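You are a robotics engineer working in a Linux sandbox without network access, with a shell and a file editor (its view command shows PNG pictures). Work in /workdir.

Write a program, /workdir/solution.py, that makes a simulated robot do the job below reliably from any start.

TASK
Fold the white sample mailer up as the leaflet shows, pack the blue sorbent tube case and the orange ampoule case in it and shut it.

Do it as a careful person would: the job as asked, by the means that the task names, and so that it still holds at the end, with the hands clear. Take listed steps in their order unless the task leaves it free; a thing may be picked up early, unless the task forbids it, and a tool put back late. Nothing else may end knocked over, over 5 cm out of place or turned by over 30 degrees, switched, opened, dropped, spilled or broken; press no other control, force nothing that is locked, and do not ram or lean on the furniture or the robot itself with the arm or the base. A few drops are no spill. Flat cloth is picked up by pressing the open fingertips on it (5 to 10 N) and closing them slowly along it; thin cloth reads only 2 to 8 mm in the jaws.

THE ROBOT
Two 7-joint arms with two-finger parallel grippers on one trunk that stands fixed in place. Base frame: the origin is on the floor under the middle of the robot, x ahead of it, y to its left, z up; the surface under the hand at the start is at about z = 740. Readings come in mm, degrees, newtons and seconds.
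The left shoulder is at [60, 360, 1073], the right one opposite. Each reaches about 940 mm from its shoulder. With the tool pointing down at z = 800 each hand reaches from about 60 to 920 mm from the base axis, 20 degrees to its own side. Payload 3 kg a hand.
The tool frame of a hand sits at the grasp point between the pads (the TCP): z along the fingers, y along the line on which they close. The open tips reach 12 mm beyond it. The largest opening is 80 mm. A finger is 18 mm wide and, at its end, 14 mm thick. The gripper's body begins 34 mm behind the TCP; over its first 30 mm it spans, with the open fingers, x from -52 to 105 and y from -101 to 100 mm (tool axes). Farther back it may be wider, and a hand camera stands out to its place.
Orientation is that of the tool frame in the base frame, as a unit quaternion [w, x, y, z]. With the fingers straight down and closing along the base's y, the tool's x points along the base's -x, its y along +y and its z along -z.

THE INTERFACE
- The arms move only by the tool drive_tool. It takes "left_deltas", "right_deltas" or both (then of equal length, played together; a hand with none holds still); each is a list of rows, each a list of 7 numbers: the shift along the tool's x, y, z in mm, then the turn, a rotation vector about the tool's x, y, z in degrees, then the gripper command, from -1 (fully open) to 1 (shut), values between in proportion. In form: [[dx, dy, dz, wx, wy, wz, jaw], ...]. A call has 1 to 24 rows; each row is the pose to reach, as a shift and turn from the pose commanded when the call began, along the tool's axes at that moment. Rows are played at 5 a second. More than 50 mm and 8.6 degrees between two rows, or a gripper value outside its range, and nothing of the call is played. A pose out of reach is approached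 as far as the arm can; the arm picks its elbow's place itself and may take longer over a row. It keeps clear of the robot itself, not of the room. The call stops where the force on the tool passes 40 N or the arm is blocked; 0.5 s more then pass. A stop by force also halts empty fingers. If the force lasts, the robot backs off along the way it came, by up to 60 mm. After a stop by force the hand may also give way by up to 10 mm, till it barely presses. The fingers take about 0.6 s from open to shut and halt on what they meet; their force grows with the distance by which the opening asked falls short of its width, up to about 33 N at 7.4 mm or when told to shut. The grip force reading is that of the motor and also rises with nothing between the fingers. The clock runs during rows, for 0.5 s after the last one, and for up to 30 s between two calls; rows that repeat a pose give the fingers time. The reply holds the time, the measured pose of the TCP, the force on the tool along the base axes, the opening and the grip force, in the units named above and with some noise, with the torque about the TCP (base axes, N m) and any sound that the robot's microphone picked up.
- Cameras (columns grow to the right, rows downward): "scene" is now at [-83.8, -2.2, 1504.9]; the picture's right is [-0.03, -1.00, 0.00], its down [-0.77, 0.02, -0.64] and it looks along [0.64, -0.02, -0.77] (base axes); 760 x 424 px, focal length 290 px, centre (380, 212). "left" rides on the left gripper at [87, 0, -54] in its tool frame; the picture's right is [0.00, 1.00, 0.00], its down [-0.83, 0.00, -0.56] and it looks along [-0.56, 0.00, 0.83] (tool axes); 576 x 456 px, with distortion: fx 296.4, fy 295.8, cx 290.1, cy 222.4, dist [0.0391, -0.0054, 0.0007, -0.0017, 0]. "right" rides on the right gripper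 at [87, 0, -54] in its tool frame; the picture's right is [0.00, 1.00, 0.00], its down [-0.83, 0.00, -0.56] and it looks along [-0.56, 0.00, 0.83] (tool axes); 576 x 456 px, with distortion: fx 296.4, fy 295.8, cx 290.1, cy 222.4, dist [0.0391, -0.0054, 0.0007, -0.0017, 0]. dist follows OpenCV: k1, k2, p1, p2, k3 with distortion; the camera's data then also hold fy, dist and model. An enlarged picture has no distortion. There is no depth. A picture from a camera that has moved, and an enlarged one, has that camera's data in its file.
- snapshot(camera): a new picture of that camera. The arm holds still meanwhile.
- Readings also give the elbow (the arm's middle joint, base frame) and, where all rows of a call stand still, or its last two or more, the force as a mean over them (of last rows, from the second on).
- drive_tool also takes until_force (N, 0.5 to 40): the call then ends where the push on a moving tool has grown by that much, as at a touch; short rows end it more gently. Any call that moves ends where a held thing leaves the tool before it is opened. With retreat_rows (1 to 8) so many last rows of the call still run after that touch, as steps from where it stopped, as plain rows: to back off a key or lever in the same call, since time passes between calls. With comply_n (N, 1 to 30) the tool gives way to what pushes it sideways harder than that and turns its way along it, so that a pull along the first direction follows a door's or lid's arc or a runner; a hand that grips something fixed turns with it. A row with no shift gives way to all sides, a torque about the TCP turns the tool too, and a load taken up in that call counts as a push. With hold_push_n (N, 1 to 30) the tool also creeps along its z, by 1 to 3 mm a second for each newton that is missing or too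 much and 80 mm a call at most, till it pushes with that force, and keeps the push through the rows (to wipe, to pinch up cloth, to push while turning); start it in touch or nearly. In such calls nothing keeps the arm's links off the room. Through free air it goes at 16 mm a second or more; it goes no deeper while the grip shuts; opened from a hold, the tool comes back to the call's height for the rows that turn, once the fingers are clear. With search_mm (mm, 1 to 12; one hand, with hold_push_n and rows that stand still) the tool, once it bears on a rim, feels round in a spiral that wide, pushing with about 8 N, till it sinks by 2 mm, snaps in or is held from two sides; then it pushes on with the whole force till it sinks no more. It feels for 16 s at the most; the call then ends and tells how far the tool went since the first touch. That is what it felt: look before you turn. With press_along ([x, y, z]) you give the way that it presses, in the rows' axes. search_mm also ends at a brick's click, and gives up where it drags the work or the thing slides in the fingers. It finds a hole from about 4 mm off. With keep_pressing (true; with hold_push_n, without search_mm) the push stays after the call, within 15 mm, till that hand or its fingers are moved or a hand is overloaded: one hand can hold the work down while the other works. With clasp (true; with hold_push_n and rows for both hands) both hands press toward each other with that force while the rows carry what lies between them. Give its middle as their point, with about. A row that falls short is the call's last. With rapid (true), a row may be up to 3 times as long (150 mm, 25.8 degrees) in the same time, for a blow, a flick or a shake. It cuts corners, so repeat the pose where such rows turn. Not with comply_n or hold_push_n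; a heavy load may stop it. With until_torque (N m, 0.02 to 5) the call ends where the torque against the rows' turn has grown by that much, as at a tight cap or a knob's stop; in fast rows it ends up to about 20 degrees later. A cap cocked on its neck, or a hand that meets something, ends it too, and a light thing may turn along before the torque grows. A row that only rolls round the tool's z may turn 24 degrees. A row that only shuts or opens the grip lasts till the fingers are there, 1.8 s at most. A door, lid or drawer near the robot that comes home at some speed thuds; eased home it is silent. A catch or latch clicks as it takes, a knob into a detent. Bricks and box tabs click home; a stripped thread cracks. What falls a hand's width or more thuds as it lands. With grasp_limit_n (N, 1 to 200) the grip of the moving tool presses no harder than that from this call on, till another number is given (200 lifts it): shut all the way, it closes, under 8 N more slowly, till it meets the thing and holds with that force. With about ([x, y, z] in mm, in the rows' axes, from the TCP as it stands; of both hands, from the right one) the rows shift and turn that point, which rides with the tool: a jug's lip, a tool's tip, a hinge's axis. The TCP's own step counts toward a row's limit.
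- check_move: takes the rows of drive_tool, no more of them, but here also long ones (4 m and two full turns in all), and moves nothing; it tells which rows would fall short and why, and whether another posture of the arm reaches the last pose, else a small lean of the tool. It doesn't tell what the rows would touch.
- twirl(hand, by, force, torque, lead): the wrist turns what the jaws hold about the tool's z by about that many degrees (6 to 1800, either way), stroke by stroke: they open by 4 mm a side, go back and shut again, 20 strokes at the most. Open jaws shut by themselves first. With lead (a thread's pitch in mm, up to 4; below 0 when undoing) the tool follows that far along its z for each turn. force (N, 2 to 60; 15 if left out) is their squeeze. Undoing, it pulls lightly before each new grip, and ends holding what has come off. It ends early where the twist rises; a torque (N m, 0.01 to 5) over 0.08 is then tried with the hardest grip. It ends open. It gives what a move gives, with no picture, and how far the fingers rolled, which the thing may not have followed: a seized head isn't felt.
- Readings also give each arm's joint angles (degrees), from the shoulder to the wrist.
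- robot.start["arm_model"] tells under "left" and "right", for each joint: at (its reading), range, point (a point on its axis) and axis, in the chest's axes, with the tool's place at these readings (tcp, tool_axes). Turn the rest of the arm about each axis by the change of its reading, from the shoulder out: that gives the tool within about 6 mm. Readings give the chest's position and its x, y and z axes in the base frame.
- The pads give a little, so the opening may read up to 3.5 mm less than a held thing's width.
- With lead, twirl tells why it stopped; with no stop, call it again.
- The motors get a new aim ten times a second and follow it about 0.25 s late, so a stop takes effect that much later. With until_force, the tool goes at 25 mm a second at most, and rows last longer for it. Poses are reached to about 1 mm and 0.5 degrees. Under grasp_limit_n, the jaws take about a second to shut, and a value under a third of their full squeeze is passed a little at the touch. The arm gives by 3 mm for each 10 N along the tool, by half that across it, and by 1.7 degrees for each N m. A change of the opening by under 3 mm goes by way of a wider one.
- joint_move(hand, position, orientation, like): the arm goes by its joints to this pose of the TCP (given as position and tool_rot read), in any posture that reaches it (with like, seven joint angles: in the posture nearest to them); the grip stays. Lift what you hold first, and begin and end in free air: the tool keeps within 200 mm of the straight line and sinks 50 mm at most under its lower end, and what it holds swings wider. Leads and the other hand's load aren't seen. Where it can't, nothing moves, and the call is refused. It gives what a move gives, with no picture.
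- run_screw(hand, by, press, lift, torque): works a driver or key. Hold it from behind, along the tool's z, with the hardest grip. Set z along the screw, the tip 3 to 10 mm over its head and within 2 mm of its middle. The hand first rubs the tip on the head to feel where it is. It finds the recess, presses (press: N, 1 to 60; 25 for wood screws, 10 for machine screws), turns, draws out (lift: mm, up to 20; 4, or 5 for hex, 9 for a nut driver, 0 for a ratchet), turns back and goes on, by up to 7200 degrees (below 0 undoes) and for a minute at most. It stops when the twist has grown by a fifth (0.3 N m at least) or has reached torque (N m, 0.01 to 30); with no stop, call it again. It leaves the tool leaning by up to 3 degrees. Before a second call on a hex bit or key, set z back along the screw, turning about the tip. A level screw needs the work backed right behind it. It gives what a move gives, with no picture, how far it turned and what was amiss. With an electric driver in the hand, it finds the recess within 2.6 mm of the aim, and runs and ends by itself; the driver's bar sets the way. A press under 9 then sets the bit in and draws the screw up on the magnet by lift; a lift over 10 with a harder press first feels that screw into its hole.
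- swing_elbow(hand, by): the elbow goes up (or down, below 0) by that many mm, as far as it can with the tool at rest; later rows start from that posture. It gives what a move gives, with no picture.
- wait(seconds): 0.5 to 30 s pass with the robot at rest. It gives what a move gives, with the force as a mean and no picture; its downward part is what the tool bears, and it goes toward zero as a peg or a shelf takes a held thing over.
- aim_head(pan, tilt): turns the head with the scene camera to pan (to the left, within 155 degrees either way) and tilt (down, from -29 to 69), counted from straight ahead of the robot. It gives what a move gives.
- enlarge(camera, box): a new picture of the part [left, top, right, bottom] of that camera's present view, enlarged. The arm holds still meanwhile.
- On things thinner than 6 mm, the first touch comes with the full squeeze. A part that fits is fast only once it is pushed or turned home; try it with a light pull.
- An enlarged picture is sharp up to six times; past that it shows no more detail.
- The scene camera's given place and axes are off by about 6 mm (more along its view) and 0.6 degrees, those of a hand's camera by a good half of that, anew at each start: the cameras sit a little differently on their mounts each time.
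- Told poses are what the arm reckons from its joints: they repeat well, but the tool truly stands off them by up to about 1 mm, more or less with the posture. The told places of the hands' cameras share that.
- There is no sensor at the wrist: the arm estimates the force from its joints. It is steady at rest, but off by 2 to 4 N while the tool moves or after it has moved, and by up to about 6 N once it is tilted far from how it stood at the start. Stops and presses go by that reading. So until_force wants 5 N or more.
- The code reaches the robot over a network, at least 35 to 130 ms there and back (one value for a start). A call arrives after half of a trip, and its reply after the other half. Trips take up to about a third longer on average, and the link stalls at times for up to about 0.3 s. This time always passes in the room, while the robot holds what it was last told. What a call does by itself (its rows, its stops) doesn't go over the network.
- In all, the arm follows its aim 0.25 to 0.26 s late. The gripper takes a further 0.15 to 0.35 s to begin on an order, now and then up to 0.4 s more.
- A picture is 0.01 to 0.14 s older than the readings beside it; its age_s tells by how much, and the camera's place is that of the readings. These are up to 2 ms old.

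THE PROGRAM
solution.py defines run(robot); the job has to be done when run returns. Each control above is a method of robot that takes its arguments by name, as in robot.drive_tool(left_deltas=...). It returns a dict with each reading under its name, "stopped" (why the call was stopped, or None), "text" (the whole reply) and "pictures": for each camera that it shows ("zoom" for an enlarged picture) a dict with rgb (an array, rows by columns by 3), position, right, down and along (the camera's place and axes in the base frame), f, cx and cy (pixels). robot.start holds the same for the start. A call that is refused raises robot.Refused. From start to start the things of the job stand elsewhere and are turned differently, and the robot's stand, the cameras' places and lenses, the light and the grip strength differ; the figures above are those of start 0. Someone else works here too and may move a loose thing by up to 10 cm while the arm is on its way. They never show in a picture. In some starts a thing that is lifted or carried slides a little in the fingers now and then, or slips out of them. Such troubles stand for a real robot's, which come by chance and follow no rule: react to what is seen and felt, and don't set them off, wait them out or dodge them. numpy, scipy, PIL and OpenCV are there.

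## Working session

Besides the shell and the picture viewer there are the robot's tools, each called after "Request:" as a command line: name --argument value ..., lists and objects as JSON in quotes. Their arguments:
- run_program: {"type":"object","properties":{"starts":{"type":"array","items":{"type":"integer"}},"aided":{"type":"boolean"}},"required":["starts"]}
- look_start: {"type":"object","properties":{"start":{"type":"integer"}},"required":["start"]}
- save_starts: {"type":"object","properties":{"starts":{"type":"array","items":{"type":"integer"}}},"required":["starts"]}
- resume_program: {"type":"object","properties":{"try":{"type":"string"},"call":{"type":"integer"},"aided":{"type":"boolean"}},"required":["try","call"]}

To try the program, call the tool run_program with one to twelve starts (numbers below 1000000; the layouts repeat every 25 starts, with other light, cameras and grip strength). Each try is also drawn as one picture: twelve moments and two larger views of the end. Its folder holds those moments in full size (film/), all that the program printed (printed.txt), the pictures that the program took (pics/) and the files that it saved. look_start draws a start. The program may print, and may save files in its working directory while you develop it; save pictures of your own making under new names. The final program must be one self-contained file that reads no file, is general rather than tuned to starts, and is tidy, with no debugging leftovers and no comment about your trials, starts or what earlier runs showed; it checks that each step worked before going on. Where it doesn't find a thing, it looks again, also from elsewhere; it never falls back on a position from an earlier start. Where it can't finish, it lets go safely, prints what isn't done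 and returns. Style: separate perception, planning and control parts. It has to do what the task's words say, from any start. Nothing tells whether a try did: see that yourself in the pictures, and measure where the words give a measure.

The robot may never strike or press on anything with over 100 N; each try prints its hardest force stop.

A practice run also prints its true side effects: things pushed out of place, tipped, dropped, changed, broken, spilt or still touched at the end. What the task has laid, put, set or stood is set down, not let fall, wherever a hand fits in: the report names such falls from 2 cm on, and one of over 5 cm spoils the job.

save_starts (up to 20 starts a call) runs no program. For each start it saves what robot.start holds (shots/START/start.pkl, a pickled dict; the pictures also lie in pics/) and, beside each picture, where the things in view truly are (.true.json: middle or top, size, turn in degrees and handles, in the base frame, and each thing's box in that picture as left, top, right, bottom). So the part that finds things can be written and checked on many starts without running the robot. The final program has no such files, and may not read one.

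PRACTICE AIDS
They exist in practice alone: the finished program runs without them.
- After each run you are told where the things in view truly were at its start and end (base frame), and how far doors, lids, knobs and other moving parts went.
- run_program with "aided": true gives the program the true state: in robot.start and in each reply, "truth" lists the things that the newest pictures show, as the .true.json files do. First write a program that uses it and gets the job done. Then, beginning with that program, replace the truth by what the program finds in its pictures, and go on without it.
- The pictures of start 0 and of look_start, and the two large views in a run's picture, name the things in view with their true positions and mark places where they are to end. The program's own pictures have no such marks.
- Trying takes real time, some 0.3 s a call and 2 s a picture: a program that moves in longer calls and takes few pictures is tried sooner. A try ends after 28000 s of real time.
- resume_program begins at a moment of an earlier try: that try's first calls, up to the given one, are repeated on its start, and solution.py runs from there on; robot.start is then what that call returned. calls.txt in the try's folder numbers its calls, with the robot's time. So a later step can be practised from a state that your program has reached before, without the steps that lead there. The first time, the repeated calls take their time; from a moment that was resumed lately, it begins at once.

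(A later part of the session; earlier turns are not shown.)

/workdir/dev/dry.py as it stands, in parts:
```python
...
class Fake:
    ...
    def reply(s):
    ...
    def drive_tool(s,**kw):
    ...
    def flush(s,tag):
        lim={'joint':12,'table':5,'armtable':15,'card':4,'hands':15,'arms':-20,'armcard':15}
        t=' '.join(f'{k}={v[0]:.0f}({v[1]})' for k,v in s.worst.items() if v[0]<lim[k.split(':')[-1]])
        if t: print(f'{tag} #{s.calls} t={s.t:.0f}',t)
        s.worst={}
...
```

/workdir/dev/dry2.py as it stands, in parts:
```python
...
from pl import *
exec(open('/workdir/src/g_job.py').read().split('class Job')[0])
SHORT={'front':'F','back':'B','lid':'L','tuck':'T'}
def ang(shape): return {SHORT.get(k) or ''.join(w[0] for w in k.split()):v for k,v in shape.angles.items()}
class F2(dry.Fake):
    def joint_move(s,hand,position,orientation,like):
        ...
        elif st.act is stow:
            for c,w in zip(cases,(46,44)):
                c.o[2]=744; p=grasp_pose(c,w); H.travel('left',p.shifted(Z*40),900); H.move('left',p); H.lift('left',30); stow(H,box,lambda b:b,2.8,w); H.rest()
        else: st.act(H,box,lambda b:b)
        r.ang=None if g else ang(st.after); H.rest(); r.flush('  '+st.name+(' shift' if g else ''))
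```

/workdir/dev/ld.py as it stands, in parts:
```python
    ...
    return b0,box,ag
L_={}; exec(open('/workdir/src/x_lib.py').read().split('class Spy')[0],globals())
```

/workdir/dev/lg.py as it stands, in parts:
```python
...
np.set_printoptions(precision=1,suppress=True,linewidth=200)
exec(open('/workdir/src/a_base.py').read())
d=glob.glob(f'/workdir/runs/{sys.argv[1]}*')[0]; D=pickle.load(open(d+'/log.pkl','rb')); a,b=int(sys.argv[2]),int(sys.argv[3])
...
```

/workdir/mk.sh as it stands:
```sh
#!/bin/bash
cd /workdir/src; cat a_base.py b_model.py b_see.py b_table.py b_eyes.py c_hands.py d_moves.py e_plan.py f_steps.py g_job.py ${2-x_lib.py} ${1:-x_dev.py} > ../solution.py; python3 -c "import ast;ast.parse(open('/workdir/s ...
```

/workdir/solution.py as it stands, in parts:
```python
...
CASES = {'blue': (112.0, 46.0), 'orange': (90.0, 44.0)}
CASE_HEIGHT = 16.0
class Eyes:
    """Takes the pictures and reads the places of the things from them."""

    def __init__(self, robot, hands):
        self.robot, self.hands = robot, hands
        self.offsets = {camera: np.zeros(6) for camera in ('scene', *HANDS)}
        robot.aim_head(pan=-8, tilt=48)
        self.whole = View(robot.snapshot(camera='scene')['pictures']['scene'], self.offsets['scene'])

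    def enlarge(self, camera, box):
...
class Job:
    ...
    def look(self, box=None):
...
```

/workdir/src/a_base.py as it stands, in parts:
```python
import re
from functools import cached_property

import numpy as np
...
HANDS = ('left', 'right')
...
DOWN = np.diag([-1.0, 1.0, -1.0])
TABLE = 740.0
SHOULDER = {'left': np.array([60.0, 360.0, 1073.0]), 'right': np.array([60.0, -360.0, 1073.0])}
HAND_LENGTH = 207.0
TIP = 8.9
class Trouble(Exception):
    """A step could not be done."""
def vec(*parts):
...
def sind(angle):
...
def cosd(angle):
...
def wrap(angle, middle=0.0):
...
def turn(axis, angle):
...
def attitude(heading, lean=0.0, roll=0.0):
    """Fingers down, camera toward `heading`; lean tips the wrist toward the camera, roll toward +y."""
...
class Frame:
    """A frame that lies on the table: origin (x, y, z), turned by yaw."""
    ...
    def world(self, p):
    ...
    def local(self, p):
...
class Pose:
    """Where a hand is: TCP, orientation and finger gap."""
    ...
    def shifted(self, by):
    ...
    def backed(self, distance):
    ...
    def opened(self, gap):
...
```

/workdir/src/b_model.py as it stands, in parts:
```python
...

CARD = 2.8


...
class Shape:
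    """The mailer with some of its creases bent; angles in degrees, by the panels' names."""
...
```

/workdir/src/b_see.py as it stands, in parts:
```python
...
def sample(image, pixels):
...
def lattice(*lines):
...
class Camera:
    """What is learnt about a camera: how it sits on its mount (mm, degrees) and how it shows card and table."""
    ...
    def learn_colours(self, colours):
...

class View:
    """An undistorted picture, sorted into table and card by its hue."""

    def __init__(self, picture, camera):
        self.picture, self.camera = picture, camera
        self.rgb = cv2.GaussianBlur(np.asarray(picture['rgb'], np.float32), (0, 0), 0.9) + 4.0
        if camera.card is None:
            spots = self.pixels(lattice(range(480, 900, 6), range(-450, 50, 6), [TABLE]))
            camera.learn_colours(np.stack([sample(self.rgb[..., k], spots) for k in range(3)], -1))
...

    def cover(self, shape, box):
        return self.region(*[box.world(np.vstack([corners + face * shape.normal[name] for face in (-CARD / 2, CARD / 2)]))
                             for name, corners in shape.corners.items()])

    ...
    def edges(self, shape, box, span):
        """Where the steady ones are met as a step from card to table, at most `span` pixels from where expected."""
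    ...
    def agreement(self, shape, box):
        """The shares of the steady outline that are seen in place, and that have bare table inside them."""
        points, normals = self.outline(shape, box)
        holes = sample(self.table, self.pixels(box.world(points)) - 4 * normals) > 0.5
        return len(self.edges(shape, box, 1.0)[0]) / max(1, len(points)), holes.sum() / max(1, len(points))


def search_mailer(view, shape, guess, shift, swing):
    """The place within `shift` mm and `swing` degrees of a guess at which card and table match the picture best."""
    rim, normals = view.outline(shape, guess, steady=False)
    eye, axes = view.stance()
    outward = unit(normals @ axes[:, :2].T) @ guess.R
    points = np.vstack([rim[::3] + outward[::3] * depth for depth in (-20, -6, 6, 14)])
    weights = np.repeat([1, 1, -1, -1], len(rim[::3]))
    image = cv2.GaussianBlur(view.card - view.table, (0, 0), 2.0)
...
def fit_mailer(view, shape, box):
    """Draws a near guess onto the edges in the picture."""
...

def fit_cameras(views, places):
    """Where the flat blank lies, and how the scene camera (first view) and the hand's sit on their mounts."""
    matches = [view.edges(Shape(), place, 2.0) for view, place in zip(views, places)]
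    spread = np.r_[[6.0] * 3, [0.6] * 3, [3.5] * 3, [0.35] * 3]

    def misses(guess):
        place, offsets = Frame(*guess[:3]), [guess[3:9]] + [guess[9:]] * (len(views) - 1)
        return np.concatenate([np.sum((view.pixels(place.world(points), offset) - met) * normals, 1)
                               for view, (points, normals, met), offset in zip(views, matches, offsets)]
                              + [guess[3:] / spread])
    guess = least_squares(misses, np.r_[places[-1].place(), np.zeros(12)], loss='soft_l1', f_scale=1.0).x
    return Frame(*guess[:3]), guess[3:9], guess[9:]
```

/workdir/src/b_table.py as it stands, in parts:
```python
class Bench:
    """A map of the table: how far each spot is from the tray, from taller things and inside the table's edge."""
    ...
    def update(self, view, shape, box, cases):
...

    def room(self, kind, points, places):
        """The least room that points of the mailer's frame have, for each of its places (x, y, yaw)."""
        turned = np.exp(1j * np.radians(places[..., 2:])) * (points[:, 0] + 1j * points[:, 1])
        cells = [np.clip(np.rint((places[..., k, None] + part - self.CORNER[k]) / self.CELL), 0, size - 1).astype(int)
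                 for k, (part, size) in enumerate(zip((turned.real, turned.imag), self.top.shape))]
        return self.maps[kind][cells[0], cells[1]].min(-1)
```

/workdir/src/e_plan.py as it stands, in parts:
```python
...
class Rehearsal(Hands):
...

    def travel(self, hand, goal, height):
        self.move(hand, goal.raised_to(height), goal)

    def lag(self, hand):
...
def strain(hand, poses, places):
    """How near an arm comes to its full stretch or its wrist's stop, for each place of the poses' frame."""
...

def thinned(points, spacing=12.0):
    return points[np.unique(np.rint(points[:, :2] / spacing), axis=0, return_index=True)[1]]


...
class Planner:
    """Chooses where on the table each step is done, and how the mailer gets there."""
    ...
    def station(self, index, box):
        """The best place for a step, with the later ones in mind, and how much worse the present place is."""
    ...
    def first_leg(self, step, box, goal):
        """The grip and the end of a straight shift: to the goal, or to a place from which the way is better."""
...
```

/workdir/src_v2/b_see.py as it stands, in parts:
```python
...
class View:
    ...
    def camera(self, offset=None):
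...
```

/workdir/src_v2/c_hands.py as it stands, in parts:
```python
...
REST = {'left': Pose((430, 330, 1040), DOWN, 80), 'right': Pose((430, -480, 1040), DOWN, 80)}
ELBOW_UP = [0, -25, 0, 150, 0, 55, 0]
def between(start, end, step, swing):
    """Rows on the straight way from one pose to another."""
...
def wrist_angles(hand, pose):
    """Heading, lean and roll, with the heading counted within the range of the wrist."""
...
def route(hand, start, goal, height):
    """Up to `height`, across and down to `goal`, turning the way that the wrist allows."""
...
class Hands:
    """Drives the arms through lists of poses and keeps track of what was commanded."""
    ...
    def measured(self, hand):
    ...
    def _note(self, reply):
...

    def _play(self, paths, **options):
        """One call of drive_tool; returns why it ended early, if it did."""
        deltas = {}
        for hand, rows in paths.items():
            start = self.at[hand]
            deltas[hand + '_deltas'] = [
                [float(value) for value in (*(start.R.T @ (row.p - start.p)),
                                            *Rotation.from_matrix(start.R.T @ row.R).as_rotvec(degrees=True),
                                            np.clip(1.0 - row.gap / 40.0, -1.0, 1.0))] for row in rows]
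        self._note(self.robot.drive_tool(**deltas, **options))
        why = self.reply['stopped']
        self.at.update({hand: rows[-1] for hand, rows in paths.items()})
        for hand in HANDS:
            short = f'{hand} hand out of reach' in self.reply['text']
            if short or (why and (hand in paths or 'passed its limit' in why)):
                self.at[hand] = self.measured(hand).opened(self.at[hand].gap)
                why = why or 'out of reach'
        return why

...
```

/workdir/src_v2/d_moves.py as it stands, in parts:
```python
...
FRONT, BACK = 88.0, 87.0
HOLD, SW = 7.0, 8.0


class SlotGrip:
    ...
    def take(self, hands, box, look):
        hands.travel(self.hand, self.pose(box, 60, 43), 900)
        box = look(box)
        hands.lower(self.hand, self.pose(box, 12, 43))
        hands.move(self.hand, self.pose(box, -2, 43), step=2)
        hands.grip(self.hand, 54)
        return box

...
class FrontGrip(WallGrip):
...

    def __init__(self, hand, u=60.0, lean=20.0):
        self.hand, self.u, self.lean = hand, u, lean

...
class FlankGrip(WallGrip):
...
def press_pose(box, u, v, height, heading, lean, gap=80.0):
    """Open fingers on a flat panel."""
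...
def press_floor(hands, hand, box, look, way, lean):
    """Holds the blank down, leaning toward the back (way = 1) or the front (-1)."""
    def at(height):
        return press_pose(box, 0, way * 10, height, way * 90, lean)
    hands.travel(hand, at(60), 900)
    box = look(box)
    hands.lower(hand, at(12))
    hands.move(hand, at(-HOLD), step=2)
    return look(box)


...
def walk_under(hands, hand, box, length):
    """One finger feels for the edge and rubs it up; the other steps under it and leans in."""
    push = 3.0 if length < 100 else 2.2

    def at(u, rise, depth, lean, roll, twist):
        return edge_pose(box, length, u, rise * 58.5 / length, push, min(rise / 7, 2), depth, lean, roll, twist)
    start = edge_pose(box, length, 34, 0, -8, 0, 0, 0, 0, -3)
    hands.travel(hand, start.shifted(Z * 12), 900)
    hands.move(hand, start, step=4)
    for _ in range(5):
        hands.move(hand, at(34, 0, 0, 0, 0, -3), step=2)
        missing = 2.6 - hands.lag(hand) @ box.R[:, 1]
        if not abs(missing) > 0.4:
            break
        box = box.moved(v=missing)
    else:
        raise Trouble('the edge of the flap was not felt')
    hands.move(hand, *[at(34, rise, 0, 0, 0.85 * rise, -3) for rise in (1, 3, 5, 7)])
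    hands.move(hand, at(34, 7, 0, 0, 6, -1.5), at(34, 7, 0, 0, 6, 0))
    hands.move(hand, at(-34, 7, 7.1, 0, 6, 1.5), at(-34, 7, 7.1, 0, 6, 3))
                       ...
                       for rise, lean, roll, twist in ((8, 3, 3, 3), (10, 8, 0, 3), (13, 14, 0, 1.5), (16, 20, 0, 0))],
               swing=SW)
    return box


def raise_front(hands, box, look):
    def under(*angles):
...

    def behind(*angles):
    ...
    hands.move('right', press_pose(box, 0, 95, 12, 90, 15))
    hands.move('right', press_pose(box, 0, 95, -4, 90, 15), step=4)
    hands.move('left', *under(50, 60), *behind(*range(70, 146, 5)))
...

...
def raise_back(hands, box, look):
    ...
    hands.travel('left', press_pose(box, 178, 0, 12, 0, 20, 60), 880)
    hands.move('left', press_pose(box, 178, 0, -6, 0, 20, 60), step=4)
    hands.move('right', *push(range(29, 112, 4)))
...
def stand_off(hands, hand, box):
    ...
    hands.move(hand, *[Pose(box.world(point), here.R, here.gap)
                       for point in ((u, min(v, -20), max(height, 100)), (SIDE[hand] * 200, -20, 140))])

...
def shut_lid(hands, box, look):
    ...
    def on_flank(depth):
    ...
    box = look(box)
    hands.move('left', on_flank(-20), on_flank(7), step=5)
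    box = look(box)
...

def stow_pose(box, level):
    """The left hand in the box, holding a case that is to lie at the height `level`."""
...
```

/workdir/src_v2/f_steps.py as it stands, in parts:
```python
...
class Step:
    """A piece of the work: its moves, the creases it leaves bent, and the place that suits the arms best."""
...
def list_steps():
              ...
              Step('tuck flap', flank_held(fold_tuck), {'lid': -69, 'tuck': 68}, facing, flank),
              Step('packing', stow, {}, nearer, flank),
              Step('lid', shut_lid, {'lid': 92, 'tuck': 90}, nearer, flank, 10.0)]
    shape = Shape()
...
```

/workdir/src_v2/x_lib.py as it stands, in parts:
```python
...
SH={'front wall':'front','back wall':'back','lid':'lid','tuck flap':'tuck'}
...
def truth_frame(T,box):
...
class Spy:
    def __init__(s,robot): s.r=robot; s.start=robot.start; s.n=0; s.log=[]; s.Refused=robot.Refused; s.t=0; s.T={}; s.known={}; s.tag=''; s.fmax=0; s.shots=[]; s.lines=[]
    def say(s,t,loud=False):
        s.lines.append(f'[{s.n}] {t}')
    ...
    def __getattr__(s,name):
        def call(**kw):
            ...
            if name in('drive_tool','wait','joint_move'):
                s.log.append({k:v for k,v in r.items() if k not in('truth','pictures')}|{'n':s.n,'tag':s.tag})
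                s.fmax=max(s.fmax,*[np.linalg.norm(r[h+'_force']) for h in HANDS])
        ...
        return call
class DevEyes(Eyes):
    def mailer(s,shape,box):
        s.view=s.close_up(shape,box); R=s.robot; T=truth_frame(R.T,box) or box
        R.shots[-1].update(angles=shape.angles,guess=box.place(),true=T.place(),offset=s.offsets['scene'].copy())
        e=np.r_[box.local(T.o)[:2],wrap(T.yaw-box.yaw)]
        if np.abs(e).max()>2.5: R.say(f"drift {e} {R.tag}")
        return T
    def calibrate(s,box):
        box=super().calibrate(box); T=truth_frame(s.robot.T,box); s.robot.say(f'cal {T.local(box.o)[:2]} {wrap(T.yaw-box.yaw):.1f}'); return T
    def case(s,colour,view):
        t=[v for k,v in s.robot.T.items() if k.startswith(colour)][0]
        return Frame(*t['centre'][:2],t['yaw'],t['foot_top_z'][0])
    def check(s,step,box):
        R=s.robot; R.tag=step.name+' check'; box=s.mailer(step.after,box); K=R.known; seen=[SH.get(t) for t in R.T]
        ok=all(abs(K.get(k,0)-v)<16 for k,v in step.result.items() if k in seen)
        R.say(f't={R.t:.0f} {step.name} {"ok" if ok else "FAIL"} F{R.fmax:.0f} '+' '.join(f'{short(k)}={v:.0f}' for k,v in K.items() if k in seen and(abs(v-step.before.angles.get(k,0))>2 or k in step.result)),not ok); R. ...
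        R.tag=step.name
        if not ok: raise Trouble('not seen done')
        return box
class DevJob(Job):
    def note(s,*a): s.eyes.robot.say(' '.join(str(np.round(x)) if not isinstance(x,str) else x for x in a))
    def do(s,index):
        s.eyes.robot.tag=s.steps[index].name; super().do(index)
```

```bash
cd /workdir && python3 - <<'E'
import re
def sub(f,a,b):
    s=open(f).read(); assert s.count(a)==1,(f,a,s.count(a)); open(f,'w').write(s.replace(a,b))
# ---- hands
s=open('src/c_hands.py').read()
i=s.index('    def _play(self'); 
s=s[:i]+'''    def _trust_reading(self, hand):
        self.at[hand] = self.measured(hand).opened(self.at[hand].gap)

    def _play(self, hand, rows, **options):
        """One call of drive_tool; returns why it ended early, if it did."""
        start = self.at[hand]
        deltas = [[float(value) for value in (*(start.R.T @ (row.p - start.p)),
                                              *Rotation.from_matrix(start.R.T @ row.R).as_rotvec(degrees=True),
                                              np.clip(1.0 - row.gap / 40.0, -1.0, 1.0))] for row in rows]
        self._note(self.robot.drive_tool(**{hand + '_deltas': deltas}, **options))
        self.at[hand] = rows[-1]
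        why = self.reply['stopped'] or ''.join(re.findall('out of reach.*', self.reply['text']))
        for each in HANDS:
            if why and (each == hand or 'passed its limit' in why):
                self._trust_reading(each)
        return why

    def _rows(self, hand, poses, step, swing):
        return [row for start, end in zip([self.at[hand], *poses], poses) for row in between(start, end, step, swing)]

    def move(self, hand, *poses, step=45.0, swing=8.0, carrying=False, **options):
        """Goes on after a row that falls a little short, and after card that was not being carried leaves the fingers."""
        rows = self._rows(hand, poses, step, swing)
        while rows:
            part, rows = rows[:24], rows[24:]
            why = self._play(hand, part, **options)
            if why:
                short = re.search(r'short by ([\\d.]+) mm and ([\\d.]+) degrees', why)
                slight = short and float(short[1]) < 10 and float(short[2]) < 6
                if not (slight or ('held thing left' in why and not carrying)):
                    raise Trouble(f'the {hand} arm was stopped ({why[:90]})')
                rows = self._rows(hand, part[int(re.search(r'row (\\d+)', why)[1]):] + rows, step, swing)

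    def lower(self, hand, pose):
        """A descent that should touch nothing."""
        self.move(hand, pose, step=15, until_force=14)

    def press(self, hand, pose):
        self.move(hand, pose, step=2)

    def lift(self, hand, height):
        self.move(hand, self.at[hand].shifted(Z * height), step=min(15, height / 3))

    def grip(self, hand, gap):
        self.move(hand, *[self.at[hand].opened(gap)] * 4)

    def holds(self, hand, least, most):
        return least < self.measured(hand).gap < most

    def expect(self, hand, least, most, what):
        if not self.holds(hand, least, most):
            raise Trouble(f'{what} is not in the fingers')

    def expect_click(self, before):
        if self.clicks == before:
            raise Trouble('the tabs did not click home')

    def wait(self, seconds):
        self._note(self.robot.wait(seconds=seconds))

    def travel(self, hand, goal, height, carrying=False):
        """Ends in free air, where a lag shows that the command has been lost track of."""
        self.move(hand, *route(hand, self.at[hand], goal, height), carrying=carrying)
        if np.linalg.norm(self.lag(hand)) > 2.0:
            self.wait(0.5)
        if np.linalg.norm(self.lag(hand)) > 2.0:
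            self._trust_reading(hand)
            self.move(hand, goal, carrying=carrying)

    def _highest_first(self):
        return sorted(HANDS, key=lambda hand: -self.at[hand].p[2])

    def rest(self):
        for hand in self._highest_first():
            if np.linalg.norm(self.at[hand].p - REST[hand].p) > 5:
                self.travel(hand, REST[hand], 1010)
            if abs(self.reply[hand + '_joint angles'][2]) > 12:
                with suppress(self.robot.Refused):
                    self._note(self.robot.joint_move(hand=hand, position=REST[hand].p.tolist(),
                                                     orientation=[0, 0, 1, 0], like=ELBOW_UP))

    def withdraw(self):
        """Lets go of the card and takes both hands away, each on the first way that is free."""
        for hand in self._highest_first():
            if self.at[hand].p[2] < 1000:
                with suppress(Trouble):
                    self.grip(hand, max(30.0, self.at[hand].gap))
                    self.move(hand, self.at[hand].backed(30), step=8)
        for _ in range(3):
            for hand in self._highest_first():
                with suppress(Trouble):
                    self.travel(hand, REST[hand], 1010)
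        self.rest()
'''
open('src/c_hands.py','w').write(s)
sub('src/a_base.py','import re\n','import re\nfrom contextlib import suppress\n')
sub('src/e_plan.py','def travel(self, hand, goal, height):','def travel(self, hand, goal, height, carrying=False):')
# ---- moves
f='src/d_moves.py'
sub(f,'HOLD, SW = 7.0, 8.0\n','')
sub(f,'hands.move(hand, at(-HOLD), step=2)','hands.press(hand, at(-6.5))')
sub(f,'swing=SW)','swing=2)')
sub(f,"hands.move(self.hand, self.pose(box, -2, 43), step=2)\n        hands.grip(self.hand, 54)\n","hands.press(self.hand, self.pose(box, -2, 43))\n        hands.grip(self.hand, 54)\n")
sub(f,"hands.move('right', press_pose(box, 0, 95, -4, 90, 15), step=4)","hands.press('right', press_pose(box, 0, 95, -4, 90, 15))")
sub(f,"hands.move('left', press_pose(box, 178, 0, -6, 0, 20, 60), step=4)","hands.press('left', press_pose(box, 178, 0, -6, 0, 20, 60))")
sub(f,"hands.move('left', on_flank(-20), on_flank(7), step=5)","hands.lower('left', on_flank(-10))\n    hands.press('left', on_flank(7))")
sub(f,'u=60.0, lean=20.0','u=60.0, lean=27.0')
sub(f,'min(v, -20), max(height, 100)','min(v, 0), max(height, 100)')
s=open(f).read(); i=s.index('def stow_pose')
s=s[:i]+'''def pick_up(hands, pose, width):
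    hands.move('left', pose.shifted(Z * 25), step=15)
    hands.lower('left', pose)
    hands.grip('left', 0)
    hands.expect('left', width - 6, width + 4, 'the case')
    hands.lift('left', 30)


def set_down(hands, pose, width):
    hands.lower('left', pose.opened(0))
    hands.grip('left', width + 8)
    hands.lift('left', 70)


def stow(hands, box, look, level=CARD, width=46.0, roll=0.0):
    """Carries a case over the side wall and lays it at the height `level`, rolled so that the hand clears the lid."""
    def at(u, rise):
        return box.pose((u, 4, max(18 - 0.7 * roll, level + 10) + rise), attitude(180, 0, roll), 0)
    roll = min(roll, -7.0)
    hands.travel('left', at(-200, 25), 800, carrying=True)
    hands.move('left', at(-170, 60), at(0, 60), step=25, carrying=True)
    box = look(box)
    hands.expect('left', width - 6, width + 4, 'the case')
    hands.move('left', at(0, 60))
    set_down(hands, at(0, 0), width)
'''
open(f,'w').write(s)
# ---- pictures
f='src/b_see.py'
s=open(f).read()
i=s.index('class View:'); j=s.index('    def cover(self')
s=s[:i]+'''class Picture:
    """An undistorted picture, and the rays from its camera."""

    def __init__(self, picture, camera):
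        self.picture, self.camera = picture, camera
        self.rgb = cv2.GaussianBlur(np.asarray(picture['rgb'], np.float32), (0, 0), 0.9) + 4.0

    def stance(self, offset=None):
        offset = self.camera.offset if offset is None else offset
        axes = np.array([self.picture[name] for name in ('right', 'down', 'along')], float).T
        return self.picture['position'] + axes @ offset[:3], axes @ turn(offset[3:], 1.0)

    def pixels(self, points, offset=None):
        eye, axes = self.stance(offset)
        seen = (points - eye) @ axes
        return seen[..., :2] / np.maximum(seen[..., 2:], 1.0) * self.picture['f'] + (self.picture['cx'], self.picture['cy'])

    def ground(self, pixels, height):
        eye, axes = self.stance()
        rays = np.c_[(pixels - vec(self.picture['cx'], self.picture['cy'])) / self.picture['f'], np.ones(len(pixels))] @ axes.T
        return eye + rays * ((height - eye[2]) / rays[:, 2:])

    def region(self, *solids):
        """The part of the picture that some convex solids take up."""
        mask = np.zeros(self.rgb.shape[:2], np.uint8)
        for corners in solids:
            cv2.fillConvexPoly(mask, cv2.convexHull(np.int32(self.pixels(corners) * 16)), 1, shift=4)
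        return np.float32(mask)

    def patches(self, colour):
        """The convex outlines of the strongly blue or orange patches."""
        red, green, blue = np.moveaxis(self.rgb, -1, 0)
        mask = (blue > 2.0 * red) & (blue > 1.6 * green) if colour == 'blue' else (red > 2.1 * blue) & (red > 1.4 * green)
        mask = cv2.morphologyEx(np.uint8(mask), cv2.MORPH_CLOSE, np.ones((5, 5), np.uint8))
        hulls = [cv2.convexHull(outline) for outline in cv2.findContours(mask, cv2.RETR_EXTERNAL, cv2.CHAIN_APPROX_SIMPLE)[0]]
        return [hull[:, 0] for hull in sorted(hulls, key=cv2.contourArea, reverse=True) if cv2.contourArea(hull) > 40]


class View(Picture):
    """A picture of the mailer, sorted into table and card by its hue."""

    def __init__(self, picture, camera):
        super().__init__(picture, camera)
        if camera.card is None:
            spots = self.pixels(lattice(range(480, 900, 6), range(-450, 50, 6), [TABLE]))
            camera.learn_colours(np.stack([sample(self.rgb[..., k], spots) for k in range(3)], -1))
        red, _, blue = np.moveaxis(self.rgb / camera.card, -1, 0)
        table_red, _, table_blue = camera.table / camera.card
        self.hue = np.log(blue / red) / np.log(table_blue / table_red)
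        self.tint = (blue - red) / (table_blue - table_red)
        self.table = np.float32((self.hue > 0.5) & (self.hue < 1.9) & (blue > 0.35 * table_blue) & (red < 1.7 * table_red))
        self.card = np.float32((np.abs(self.hue) < 0.5) & (red > 0.22))
        self.bare = np.maximum(self.table, (self.hue > 0.25) & (self.hue < 1.0) & (blue > 0.9 * table_blue))

'''+s[j:]
s=s.replace('''        return len(self.edges(shape, box, 1.0)[0]) / max(1, len(points)), holes.sum() / max(1, len(points))
''','''        return len(self.edges(shape, box, 1.0)[0]) / max(1, len(points)), holes.sum() / max(1, len(points))

    def change(self, before, after, box, spots):
        """Of the table's spots that only one of two shapes hides, the share that speaks for the second."""
        pixels = self.pixels(spots)
        old, new = self.cover(before, box), self.cover(after, box)
        telling = sample(ndimage.minimum_filter(np.abs(new - old), 7), pixels) > 0.9
        right = (sample(self.bare, pixels) > 0.5) != (sample(new, pixels) > 0.5)
        return right[telling].mean() if telling.sum() > 20 else 1.0
''')
s+='''

def fit_case(picture, colour):
    """A case's place. Its outline cast on the planes of its foot and of its top overlaps in its footprint."""
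    for outline in picture.patches(colour):
        foot, top = (np.float32(picture.ground(outline, TRAY + height)[:, :2]) for height in (0.0, CASE_HEIGHT))
        area, footprint = cv2.intersectConvexConvex(foot, top)
        if area > 0:
            middle, (length, width), yaw = cv2.minAreaRect(footprint)
            if np.abs(vec(max(length, width), min(length, width)) - CASES[colour]).max() < 8 and area > 0.8 * length * width:
                return Frame(*middle, yaw + 90 * (width > length), TRAY)
    return None
'''
open(f,'w').write(s)
sub('src/b_model.py','CARD = 2.8\n',"CARD = 2.8\n")
sub('src/a_base.py','TABLE = 740.0\n',"TABLE, TRAY = 740.0, 744.0\nCASES, CASE_HEIGHT = {'blue': (112.0, 46.0), 'orange': (90.0, 44.0)}, 16.0\n")
E
cat > src/b_eyes.py <<'E'


class Eyes:
    """Takes the pictures and reads the places of the things from them."""

    def __init__(self, robot, hands):
        self.robot, self.hands = robot, hands
        self.cameras, self.whole = {}, None

    def enlarge(self, camera, box=(0, 0, 576, 456), kind=View):
        return kind(self.robot.enlarge(camera=camera, box=[int(side) for side in box])['pictures']['zoom'], self.cameras[camera])

    def zoom(self, points, margin=0.0):
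        pixels = self.whole.pixels(np.vstack([points + corner for corner in lattice([-margin, margin], [-margin, margin], [0])]))
        last = np.array(self.whole.rgb.shape[1::-1]) - 1
        return self.enlarge('scene', [*np.clip(pixels.min(0), 0, last - 20), *np.clip(pixels.max(0) + 1, 20, last)])

    def overview(self):
        return self.zoom(lattice([280, 1100], [-680, 420], [TABLE]))

    def close_up(self, box, *shapes, margin=40.0):
        return self.zoom(box.world(np.vstack([shape.rim for shape in shapes])), margin)

    def find_blank(self):
        """Finds the flat blank, if need be with the head turned otherwise, and learns about the cameras from it."""
        for pan, tilt in ((-8, 48), (-14, 44), (-2, 52), (-8, 48)):
            self.cameras = {name: Camera() for name in ('scene', *HANDS)}
            self.robot.aim_head(pan=pan, tilt=tilt)
            self.whole = Picture(self.robot.snapshot(camera='scene')['pictures']['scene'], self.cameras['scene'])
            with suppress(Trouble):
                return self.calibrate(search_mailer(self.overview(), Shape(), Frame(620, -200, 0), 260, 180))
        raise Trouble('the flat mailer was not found')

    def calibrate(self, box):
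        """Compares the scene camera's view of the blank with three from the right hand."""
        def place(view):
            return fit_mailer(view, flat, search_mailer(view, flat, box, 36, 6))
        flat, views = Shape(), []
        box = self.mailer(flat, box)
        for heading in (150, 235, 320):
            above = box.world((0, 50, 250)) + 60 * vec(cosd(heading), sind(heading), 0)
            self.hands.travel('right', Pose(above, attitude(heading, -12), 80), 950)
            self.hands.wait(0.5)
            views.append(self.enlarge('right'))
        self.hands.rest()
        views.insert(0, self.close_up(box, flat))
        places = [place(view) for view in views]
        found, self.cameras['scene'].offset, self.cameras['right'].offset = fit_cameras(views, places)
        if np.linalg.norm(places[0].o - box.o) > 2.5 or min(view.agreement(flat, found)[0] for view in views) < 0.25:
            raise Trouble('the views of the blank do not agree')
        return found

    def mailer(self, shape, box):
        """The mailer's place, with the hands out of the way; looked for farther off if it is not where expected."""
        for shift, swing in ((16, 6), (130, 35), (260, 180)):
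            found, seen, holes = match_mailer(self.close_up(box, shape, margin=shift + 24), shape, box, shift, swing)
            if shift > 16:
                found, seen, holes = match_mailer(self.close_up(found, shape), shape, found, 16, 6)
            if seen > 0.2 and holes < 0.06:
                return found
        raise Trouble('the mailer is not seen in the shape that it should have')

    def glance(self, shape, box):
        """The mailer's place with a hand over it; unchanged if too much of it is hidden."""
        found, seen, holes = match_mailer(self.close_up(box, shape), shape, box, 16, 6)
        if holes > 0.06:
            raise Trouble('the mailer is not where it was')
        return found if seen > 0.15 else box

    def case(self, colour, view):
        """A case on the table, from its patch in an overview, or else from the left hand's camera."""
        for outline in view.patches(colour):
            spots = view.ground(outline, TRAY)
            if 40 < np.ptp(spots, axis=0).max() < 170:
                found = fit_case(self.zoom(spots, 60), colour)
                if found:
                    return found
        for x, y in ((600, 180), (740, 150), (600, -20)):
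            self.hands.travel('left', Pose((x, y, 1000), attitude(120, -20), 80), 1000)
            found = self.case_below(colour)
            if found:
                self.hands.rest()
                return found
        raise Trouble(f'the {colour} case was not found')

    def case_below(self, colour):
        return fit_case(self.enlarge('left', kind=Picture), colour)

    def packed(self, colour, box, level):
        """Whether a case is seen to lie in the box, on the given level."""
        view = self.zoom(box.world(lattice([-90, 90], [-54, 54], [0, 60])), 20)
        for outline in view.patches(colour)[:1]:
            top = box.local(view.ground(outline, TABLE + level + CASE_HEIGHT))[:, :2]
            return (np.abs(top) < (92, 58)).all() and np.ptp(top[:, 0]) > 0.7 * CASES[colour][0]
        return False
E
python3 - <<'E'
f='/workdir/src/b_see.py'; s=open(f).read()
s=s.replace('''def fit_cameras(''','''def match_mailer(view, shape, guess, shift, swing):
    """The better of a fit from the guess and one from a search round it, with its agreement."""
    places = [fit_mailer(view, shape, start) for start in (guess, search_mailer(view, shape, guess, shift, swing))]
    return max(((place, *view.agreement(shape, place)) for place in places), key=lambda match: match[1] - 3 * match[2])


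def fit_cameras(''')
open(f,'w').write(s)
f='/workdir/src/f_steps.py'; s=open(f).read()
s=s.replace('''              Step('packing', stow, {}, nearer, flank),
''','''              *[Step(f'{colour} case', stow, {}, nearer, flank) for colour in CASES],
''')
open(f,'w').write(s)
f='/workdir/src/b_table.py'; s=open(f).read()
s=s.replace('''    def room(self''','''    def free_spots(self):
        return self.spots[self.top & ~ndimage.binary_dilation(self.things, iterations=2)]

    def room(self''')
open(f,'w').write(s)
f='/workdir/src/e_plan.py'; s=open(f).read()
s=s.replace('''def thinned(''','''def plan_grasp(case, width):
    """The left hand's pose on a case, and its roll: far out, the hand tips toward its shoulder as the reach needs."""
    away = case.o - SHOULDER['left']
    heading = wrap(2 * case.yaw, 2 * np.degrees(np.arctan2(away[1], away[0])) + 210.0) / 2
    options = []
    for lean, roll in lattice(range(-10, 11, 5), range(-15, 1)):
        height = max(5.5, 1.5 + (width / 2 + 14) * sind(-roll) + TIP * sind(abs(lean)))
        pose = Frame(*case.o[:2], 0, case.o[2]).pose((0, 0, height), attitude(heading, lean, roll), width + 18)
        stretched = max(strain('left', [pose], np.zeros((1, 3)))[0] - 12.0, 0.0)
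        options.append((10 * stretched + abs(lean) - 3 * roll, pose, roll))
    return min(options, key=lambda option: option[0])[1:]


def thinned(''')
open(f,'w').write(s)
E
cat > src/g_job.py <<'E'


class Job:
    """Goes through the steps: places the mailer for each, does it, checks it and tries again if need be."""

    def __init__(self, hands, eyes):
        self.hands, self.eyes = hands, eyes
        self.steps, self.bench = list_steps(), Bench()
        self.planner = Planner(self.steps, self.bench)
        self.done, self.box, self.cases = 0, None, {}

    @property
    def step(self):
        return self.steps[self.done]

    def glance(self, box):
        self.box = self.eyes.glance(self.step.before, box)
        return self.box

    def survey(self):
        self.box = self.eyes.mailer(self.step.before, self.box)
        view = self.eyes.overview()
        self.cases = self.cases or {colour: self.eyes.case(colour, view) for colour in CASES}
        self.bench.update(view, self.step.before, self.box, self.cases.values())
        self.planner.costs = None

    def place_mailer(self):
        for _ in range(6):
            self.survey()
            goal, worse = self.planner.station(self.done, self.box)
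            if worse <= self.step.shift_cost:
                return
            grip, end = self.planner.first_leg(self.step, self.box, goal)
            shift_mailer(self.hands, self.box, self.glance, grip, end)
            self.box = end
            self.hands.rest()
        self.survey()

    def fold(self):
        step = self.step
        step.act(self.hands, self.box, self.glance)
        self.hands.rest()
        self.box = self.eyes.mailer(step.after, self.box)
        view = self.eyes.close_up(self.box, step.before, step.after)
        if view.change(step.before, step.after, self.box, self.bench.free_spots()) < 0.6:
            raise Trouble('the fold is not seen')

    def pack(self, colour):
        width, level = CASES[colour][1], CARD + CASE_HEIGHT * list(CASES).index(colour)
        if self.eyes.packed(colour, self.box, level):
            return
        case = self.eyes.case(colour, self.eyes.overview())
        for _ in range(3):
            self.hands.travel('left', plan_grasp(case, width)[0].shifted(Z * 70).opened(80), 880)
            case, expected = self.eyes.case_below(colour) or case, case
            if np.linalg.norm(case.o - expected.o) < 15:
                break
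        pose, roll = plan_grasp(case, width)
        try:
            pick_up(self.hands, pose, width)
            stow(self.hands, self.box, self.glance, level, width, roll)
        except Trouble:
            if self.hands.at['left'].gap == 0 and self.hands.holds('left', width - 6, width + 4):
                self.hands.travel('left', pose.shifted(Z * 20).opened(0), 835, carrying=True)
                set_down(self.hands, pose, width)
            raise
        self.hands.rest()
        if not self.eyes.packed(colour, self.box, level):
            raise Trouble('the case is not seen in the box')

    def attempt(self):
        """One go at the present step; tells whether it worked."""
        try:
            self.place_mailer()
            if self.step.act is stow:
                self.pack(self.step.name.split()[0])
            else:
                self.fold()
            return True
        except Trouble as trouble:
            print(f'{self.step.name}: {trouble}')
            self.hands.withdraw()
            return False

    def run(self):
        self.hands.rest()
        self.box = self.eyes.find_blank()
        while self.done < len(self.steps):
            if not any(self.attempt() for _ in range(4)):
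                raise Trouble(f'the {self.step.name} failed four times')
            self.done += 1
E
cat > src/h_run.py <<'E'


def run(robot):
    hands = Hands(robot)
    job = Job(hands, Eyes(robot, hands))
    try:
        job.run()
        print('The mailer is folded, packed and shut.')
    except (Trouble, robot.Refused) as trouble:
        with suppress(Trouble, robot.Refused):
            hands.withdraw()
        print(f'Stopped: {trouble}. Not done: ' + ', '.join(step.name for step in job.steps[job.done:]))
E
python3 - <<'E'
f='/workdir/src/x_lib.py'; s=open(f).read()
s=s[:s.index('class DevEyes')]+'''class DevEyes(Eyes):
    def log(s,kind,shape,box,found):
        R=s.robot; T=truth_frame(R.T,found) if R.T else None
        R.shots[-1].update(angles=shape.angles,guess=box.place(),found=found.place(),true=(T or found).place(),offset=s.cameras['scene'].offset.copy())
        m=np.r_[box.local(found.o)[:2],wrap(found.yaw-box.yaw)]; e=np.r_[T.local(found.o)[:2],wrap(found.yaw-T.yaw)] if T else np.zeros(3)
        R.say(f"{kind} moved {m} err {e} agree {np.round(LAST[1:],2).tolist()}",s.cameras['scene'].offset.any() and np.abs(e*(1,1,2)).max()>3.5)
        return found
    def mailer(s,shape,box): return s.log('mailer',shape,box,super().mailer(shape,box))
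    def glance(s,shape,box): return s.log('glance',shape,box,super().glance(shape,box))
    def calibrate(s,box):
        try: return s.log('cal',Shape(),box,super().calibrate(box))
        except Trouble as e: s.robot.say(f'cal: {e}',True); raise
    def cs(s,kind,colour,f):
        t=[v for k,v in s.robot.T.items() if k.startswith(colour)]
        if f is None: s.robot.say(f'{kind} {colour} none',True)
        elif t: T=Frame(*t[0]['centre'][:2],t[0]['yaw']); s.robot.say(f'{kind} {colour} {f.place()} err {T.local(f.o)[:2]} {wrap(2*(f.yaw-T.yaw))/2:.1f}')
        return f
    def case(s,colour,view): return s.cs('case',colour,super().case(colour,view))
    def case_below(s,colour): return s.cs('below',colour,super().case_below(colour))
LAST=[0,0,0]; _mm=match_mailer; _sm=shift_mailer; _ch=View.change; SPY=[]
def match_mailer(*a): LAST[:]=_mm(*a); SPY[0].say(f'match {a[3]} {np.round(LAST[1:],2).tolist()}') if LAST[2]>0.06 or LAST[1]<0.2 else 0; return tuple(LAST)
def shift_mailer(h,box,look,grip,end): SPY[0].say(f'shift {grip.hand} {box.place().round()} {end.place().round()}'); return _sm(h,box,look,grip,end)
def _change(s,*a):
    c=_ch(s,*a); SPY[0].say(f'change {c:.2f}',c<0.7); return 1.0 if SHADOW else c
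View.change=_change; SHADOW=True
class DevJob(Job):
    def attempt(s):
        R=s.eyes.robot; R.tag=s.step.name; ok=super().attempt(); K=R.known; seen=[SH.get(t) for t in R.T]; step=s.step
        good=all(abs(K.get(k,0)-v)<16 for k,v in step.result.items() if k in seen)
        R.say(f't={R.t:.0f} {step.name} {"ok" if ok else "no"} {"" if good else "BAD"} F{R.fmax:.0f} '+' '.join(f'{short(k)}={v:.0f}' for k,v in K.items() if k in seen and(abs(v-step.before.angles.get(k,0))>2 or k in step.result)),(ok and not good) or step.name=='lid'); R.fmax=0
        return ok
'''
s=s.replace("s.lines=[]\n","s.lines=[]; SPY[:]=[s]\n",1)
open(f,'w').write(s)
E
cat > src/x_dev.py <<'E'
def run(robot):
    R=Spy(robot); H=Hands(R); t=time.time()
    try: J=DevJob(H,DevEyes(R,H)); J.run()
    except Trouble as e: print('TROUBLE',e)
    finally: pickle.dump(dict(log=R.log,shots=R.shots),open('log.pkl','wb')); open('notes.txt','w').write('\n'.join(R.lines)+'\n')
    print('real',round(time.time()-t))
E
./mk.sh; sed -i 's/View(pickle.load(open(f.\/workdir\/shots\/{s}\/start.pkl.,.rb.))\[.pictures.\]\[.scene.\],np.zeros(6))/View(pickle.load(open(f"\/workdir\/shots\/{s}\/start.pkl","rb"))["pictures"]["scene"],Camera())/' dev/pl.py; python3 dev/pl.py 0 2 7
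```

```text
0.2281043529510498
0 edge 350 [ 546. -134.  -93.] |0r>(620,-180,-190) c0 s0 |2l>(600,-180,-90) c0 s0
2 edge 510 [ 743. -148.  135.] |0r>(720,-80,180) c0 s0 |2l>(600,-180,270) c0 s0
7 edge 510 [ 647. -219. -127.] |0r>(700,-120,-180) c0 s0 [1:4 e0 l1] |2r>(670,-204,-114) c0 s0 |2r>(600,-180,-90) c0 s0
2.703709602355957
```

```bash
cd /workdir && python3 - <<'E'
s=open('dev/dry2.py').read()
s=s.replace("exec(open('/workdir/src/g_job.py').read().split('class Job')[0])\n","")
a=s.index("            for c,w in zip"); b=s.index("        else: st.act")
s=s[:a]+"""            n=int(st.name.startswith('o')); c,w=cases[n],(46,44)[n]; c.o[2]=744; p,roll=plan_grasp(c,w); print('   grasp',c.place(),wrist_angles('left',p),p.p[2].round(1))
            H.travel('left',p.shifted(Z*70).opened(80),880); pick_up(H,p,w); stow(H,box,lambda b:b,2.8+16*n,w,roll)
"""+s[b:]
open('dev/dry2.py','w').write(s)
E
sed -i "s/'arms':-20/'arms':20/" dev/dry.py; (for s in 0 2 7 13; do python3 dev/dry2.py $s > /tmp/d$s.txt 2>&1 & done; wait); for s in 0 2 7 13; do cut -c1-330 /tmp/d$s.txt; done
```

```text
0 edge 350 [ 546. -134.  -93.] |0r>(620, -180, -190) c0 s0 |2l>(600, -180, -90) c0 s0
  front wall #30 t=88 arms=-33( #19.1)
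  back wall #54 t=178 l:card=3(stalk-F #33.9) r:table=5(block #42.3)
  left ears #97 t=292 arms=14( #92.0) r:card=-1(f-2-F #68.0) l:joint=12(q7 [ 40  32 -14 117 -78   2 107] #83.18) l:card=-4(block-lw #84.10)
  right ears #130 t=379 arms=-19( #125.0) l:card=-1(f+2-F #101.0) r:joint=11(q6 [ -2  36   1 133 -19 -22  18] #117.10) r:card=-4(block-rw #117.10)
  right side wall #161 t=446 arms=-2( #149.7) l:card=-2(f-2-F #143.2) r:card=4(block-rw #152.3)
  left side wall #192 t=513 arms=4( #167.5) r:card=-2(f+2-F #174.2) l:card=4(block-lw #183.3)
  left wing #209 t=556 r:card=-1(f-2-F #196.0) l:card=-1(f+2-L #200.0)
  right wing #225 t=595 l:card=-2(f-2-li #213.0) r:card=-1(f-2-L #217.0)
  tuck flap #242 t=649 l:card=-2(f-2-li #229.0)
   grasp [584. 268.  52.] [52. -0. -0.] 761.5
  blue case #254 t=675 l:card=1(body-F #251.3)
   grasp [650. 215.  52.] [52. -0. -0.] 761.5
  orange case #266 t=701 l:card=2(f-2-F #264.0)
2 edge 510 [ 743. -148.  135.] |0r>(720, -80, 180) c0 s0 |2l>(600, -180, 270) c0 s0
  front wall #31 t=90 arms=-26( #23.16)
  back wall #55 t=180 l:card=3(stalk-F #34.9) r:table=5(block #43.3)
  left ears #98 t=293 arms=14( #93.0) r:card=-1(f-2-F #69.0) l:joint=12(q7 [ 40  32 -14 117 -78   2 107] #84.18) l:card=-4(block-lw #85.10)
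  right ears #131 t=380 arms=-19( #126.0) l:card=-1(f+2-F #102.0) r:joint=11(q6 [ -2  36   1 133 -19 -22  18] #118.10) r:card=-4(block-rw #118.10)
  right side wall #162 t=446 arms=-2( #150.7) l:card=-2(f-2-F #144.2) r:card=4(block-rw #153.3)
  left side wall #193 t=514 arms=4( #168.5) r:card=-2(f+2-F #175.2) l:card=4(block-lw #184.3)
  left wing #210 t=556 r:card=-1(f-2-F #197.0) l:card=-1(f+2-L #201.0)
  right wing #226 t=596 l:card=-2(f-2-li #214.0) r:card=-1(f-2-L #218.0)
  tuck flap #243 t=650 l:card=-2(f-2-li #230.0)
   grasp [ 854.  158. -109.] [71. -0. -8.] 762.5
  blue case #255 t=676 l:card=0(f-2-F #253.0)
   grasp [ 774.  186. -109.] [71. -0. -0.] 761.5
  orange case #267 t=701 l:card=2(f-2-F #265.0)
7 edge 510 [ 647. -219. -127.] |0r>(700, -120, -180) c0 s0 [1:4 e0 l1] |2r>(670, -204, -114) c0 s0 |2r>(600, -180, -90) c0 s0
  front wall #29 t=84 arms=-25( #21.16)
  back wall #53 t=174 l:card=3(stalk-F #32.9) r:table=5(block #41.3)
  left ears #102 t=300 arms=14( #97.0) r:card=-1(f-2-F #73.0) l:joint=12(q7 [ 40  32 -14 117 -78   2 107] #88.18) l:card=-4(block-lw #89.10)
  right ears #135 t=386 arms=-19( #130.0) l:card=-1(f+2-F #106.0) r:joint=11(q6 [ -2  36   1 133 -19 -22  18] #122.10) r:card=-4(block-rw #122.10)
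  right side wall #166 t=453 arms=-2( #154.7) l:card=-2(f-2-F #148.2) r:card=4(block-rw #157.3)
  left side wall #197 t=521 arms=4( #172.5) r:card=-2(f+2-F #179.2) l:card=4(block-lw #188.3)
  left wing #214 t=563 r:card=-1(f-2-F #201.0) l:card=-1(f+2-L #205.0)
  right wing #230 t=602 l:card=-2(f-2-li #218.0) r:card=-1(f-2-L #222.0)
  tuck flap #247 t=657 l:card=-2(f-2-li #234.0)
   grasp [ 854.   98. -101.] [ 79.  -0. -14.] 766.1
  blue case #259 t=682 l:card=-3(f-2-F #257.0)
   grasp [ 771.  114. -101.] [79. -0. -0.] 761.5
  orange case #271 t=707 l:card=2(f-2-F #269.0)
13 edge 410 [ 537. -208. -105.] |0r>(620, -180, -190) c0 s0 |2l>(600, -180, -90) c0 s0
  front wall #29 t=86 arms=-33( #18.1)
  back wall #53 t=177 l:card=3(stalk-F #32.9) r:table=5(block #41.3)
  left ears #96 t=291 arms=14( #91.0) r:card=-1(f-2-F #67.0) l:joint=12(q7 [ 40  32 -14 117 -78   2 107] #82.18) l:card=-4(block-lw #83.10)
  right ears #129 t=377 arms=-19( #124.0) l:card=-1(f+2-F #100.0) r:joint=11(q6 [ -2  36   1 133 -19 -22  18] #116.10) r:card=-4(block-rw #116.10)
  right side wall #160 t=444 arms=-2( #148.7) l:card=-2(f-2-F #142.2) r:card=4(block-rw #151.3)
  left side wall #191 t=512 arms=4( #166.5) r:card=-2(f+2-F #173.2) l:card=4(block-lw #182.3)
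  left wing #208 t=554 r:card=-1(f-2-F #195.0) l:card=-1(f+2-L #199.0)
  right wing #224 t=593 l:card=-2(f-2-li #212.0) r:card=-1(f-2-L #216.0)
  tuck flap #241 t=648 l:card=-2(f-2-li #228.0)
   grasp [835. 170. -98.] [82. -0. -2.] 761.5
  blue case #253 t=673 l:card=1(body-F #250.3)
   grasp [752. 182. -98.] [82. -0. -0.] 761.5
  orange case #265 t=698 l:card=2(f-2-F #263.0)
```

```bash
cd /workdir && python3 dev/lg.py 046_start11 44 54 q; python3 dev/cl.py 046 2>/dev/null | cut -c1-330; sed -i 's/u=60.0, lean=27.0/u=60.0, lean=20.0/' src/d_moves.py; python3 dev/dry2.py 0 | cut -c1-100 | grep arms; sed -i 's/u=60.0, lean=20.0/u=60.0, lean=27.0/' src/d_moves.py
```

```text
44 76  l[  -0.6 -117.4   45.1] F[-0.8 -1.   1.5] g40.0 q[ 26  54  20  87  -2  28 -48] 
45 81  
47 85  r[-0.3  1.7 63.4] F[ 0.6  2.3 -1.2] g79.9 q[   1   26    3  125   35   34 -120] 
49 88  r[-0.4  1.3 15.2] F[1.3 0.2 0.3] g79.9 q[   1   33    3  123   38   30 -124] 
50 89  r[-0.6  1.5  5.9] F[ 7.1 -0.1 22.7] g79.9 q[   1   34    4  122   39   29 -125] 
52 93  l[   2.1 -141.3  151. ] F[-0.5  1.5 -0.1] g40.0 q[ 31  46  18  77 -15  59 -31] r[-0.5  1.6  5.9] F[ 6.7 -1.6 23.6] g79.9 q[   1   34    4  122   38   29 -125] 
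53 94  l[   1.9 -141.8  151. ] F[-0.4  1.2  0.1] g40.0 q[ 31  46  18  78 -15  59 -31] r[-0.5  1.6  5.9] F[ 6.4 -0.4 23.5] g79.9 q[   1   34    4  122   38   29 -125] 
54 96  l[   2.1 -142.4  190.9] F[-0.2 -0.2  1.6] g40.0 q[ 31  43  18  76 -14  63 -32] r[-0.6  1.6  5.9] F[ 7.  -0.6 23.4] g79.9 q[   1   34    4  122   38   29 -125] 
6_start0 ['122 left ears MEET sph0(2, 9) hands27 body/body arms0'] | ok: 137 left ears  sph57(9, 9) hands15 body/block arms46 | 123 left ears  sph0(2, 9) hands27 body/body arms0
6_start1 ['120 left ears MEET sph-1(2, 9) hands27 body/body arms-1'] | ok: 135 left ears  sph60(9, 9) hands16 body/block arms46 | 121 left ears  sph-1(2, 9) hands28 body/body arms-1
_start11 ['52 front wall MEET sph59(0, 9) hands109 block/l7 arms7'] | ok: 35 front wall  sph22(3, 9) hands42 block/block arms22 | 33 front wall  sph11(3, 9) hands42 block/block arms11
_start13 ['143 left ears MEET sph1(2, 9) hands27 body/body arms1'] | ok: 158 left ears  sph61(9, 9) hands16 body/block arms46 | 175 left ears  sph1(2, 9) hands27 body/body arms1
_start16 ['147 left ears MEET sph2(2, 9) hands29 knob/block arms2'] | ok: 163 left ears  sph63(3, 9) hands17 body/block arms41 | 214 left ears  sph1(3, 9) hands36 body/top arms1
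6_start2 ['118 left ears MEET sph-0(2, 9) hands28 body/body arms-0'] | ok: 134 left ears  sph59(9, 9) hands16 body/block arms46 | 119 left ears  sph-0(2, 9) hands28 body/body arms-0
_start21 ['138 left ears MEET sph2(2, 9) hands30 body/body arms2'] | ok: 185 left ears  sph64(9, 9) hands16 body/block arms44 | 172 left ears  sph1(3, 9) hands35 body/top arms1
_start24 ['139 left ears MEET sph-1(2, 9) hands27 body/body arms-1'] | ok: 154 left ears  sph58(9, 9) hands16 body/block arms46 | 202 left ears  sph-2(2, 9) hands26 body/body arms-2
6_start3 ['133 left ears MEET sph3(2, 9) hands30 knob/block arms3'] | ok: 149 left ears  sph61(3, 9) hands16 body/block arms41 | 168 left ears  sph0(3, 9) hands35 body/top arms0
6_start6 [] | ok: 148 right ears  sph74(3, 9) hands17 block/body arms74 | 126 left ears  sph2(2, 9) hands24 body/body arms2
6_start7 [] | ok: 153 right ears  sph66(9, 9) hands17 block/body arms66 | 130 left ears  sph6(2, 9) hands24 body/body arms6
6_start9 ['346 left side wall MEET sph18(3, 9) hands29 body/block arms-17'] | ok: 213 left ears  sph77(3, 9) hands17 body/block arms60 | 228 left ears  sph8(2, 9) hands24 body/body arms8
  front wall #30 t=88 arms=-33( #19.1)
  left ears #97 t=292 arms=-3( #85.11) r:card=-1(f-2-F #68.0) l:joint=12(q7 [ 40  32 -14 117 -78   2
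  right ears #130 t=378 arms=-24( #125.0) l:card=-1(f+2-F #101.0) r:joint=11(q6 [ -2  36   1 133 -19
  right side wall #161 t=444 arms=5( #149.7) l:card=-1(f+2-F #134.0) r:card=4(block-rw #152.3)
  left side wall #192 t=512 arms=-11( #167.5) r:card=-1(f-2-F #165.0) l:card=4(block-lw #183.3)
```

```bash
cd /workdir && cat > src/x_e3.py <<'E'
def run(robot):
    R=Spy(robot); H=Hands(R); t=time.time()
    try:
        J=DevJob(H,DevEyes(R,H)); H.rest(); J.box=J.eyes.find_blank(); J.survey(); E=J.eyes
        for colour in CASES:
            width=CASES[colour][1]; E.packed(colour,J.box,2.8)
            case=E.case(colour,E.overview())
            H.travel('left', plan_grasp(case, width)[0].shifted(Z * 70).opened(80), 880)
            case=E.case_below(colour) or case
            pose,roll=plan_grasp(case,width); pick_up(H,pose,width); E.enlarge('left',kind=Picture)
            t_=[v for k,v in R.T.items() if k.startswith(colour)][0]
            R.say(f"held roll {roll} gap {H.measured('left').gap} {pose.R.T@(np.array(t_['centre'])-H.measured('left').p)} tilt {t_['tilt']} F{R.fmax:.0f}")
            set_down(H,pose,width); H.rest()
    except Trouble as e: print('TROUBLE',e)
    finally: pickle.dump(dict(log=R.log,shots=R.shots),open('log.pkl','wb')); open('notes.txt','w').write('\n'.join(R.lines)+'\n')
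E
./mk.sh x_e3.py
```

```text
(no output)
```

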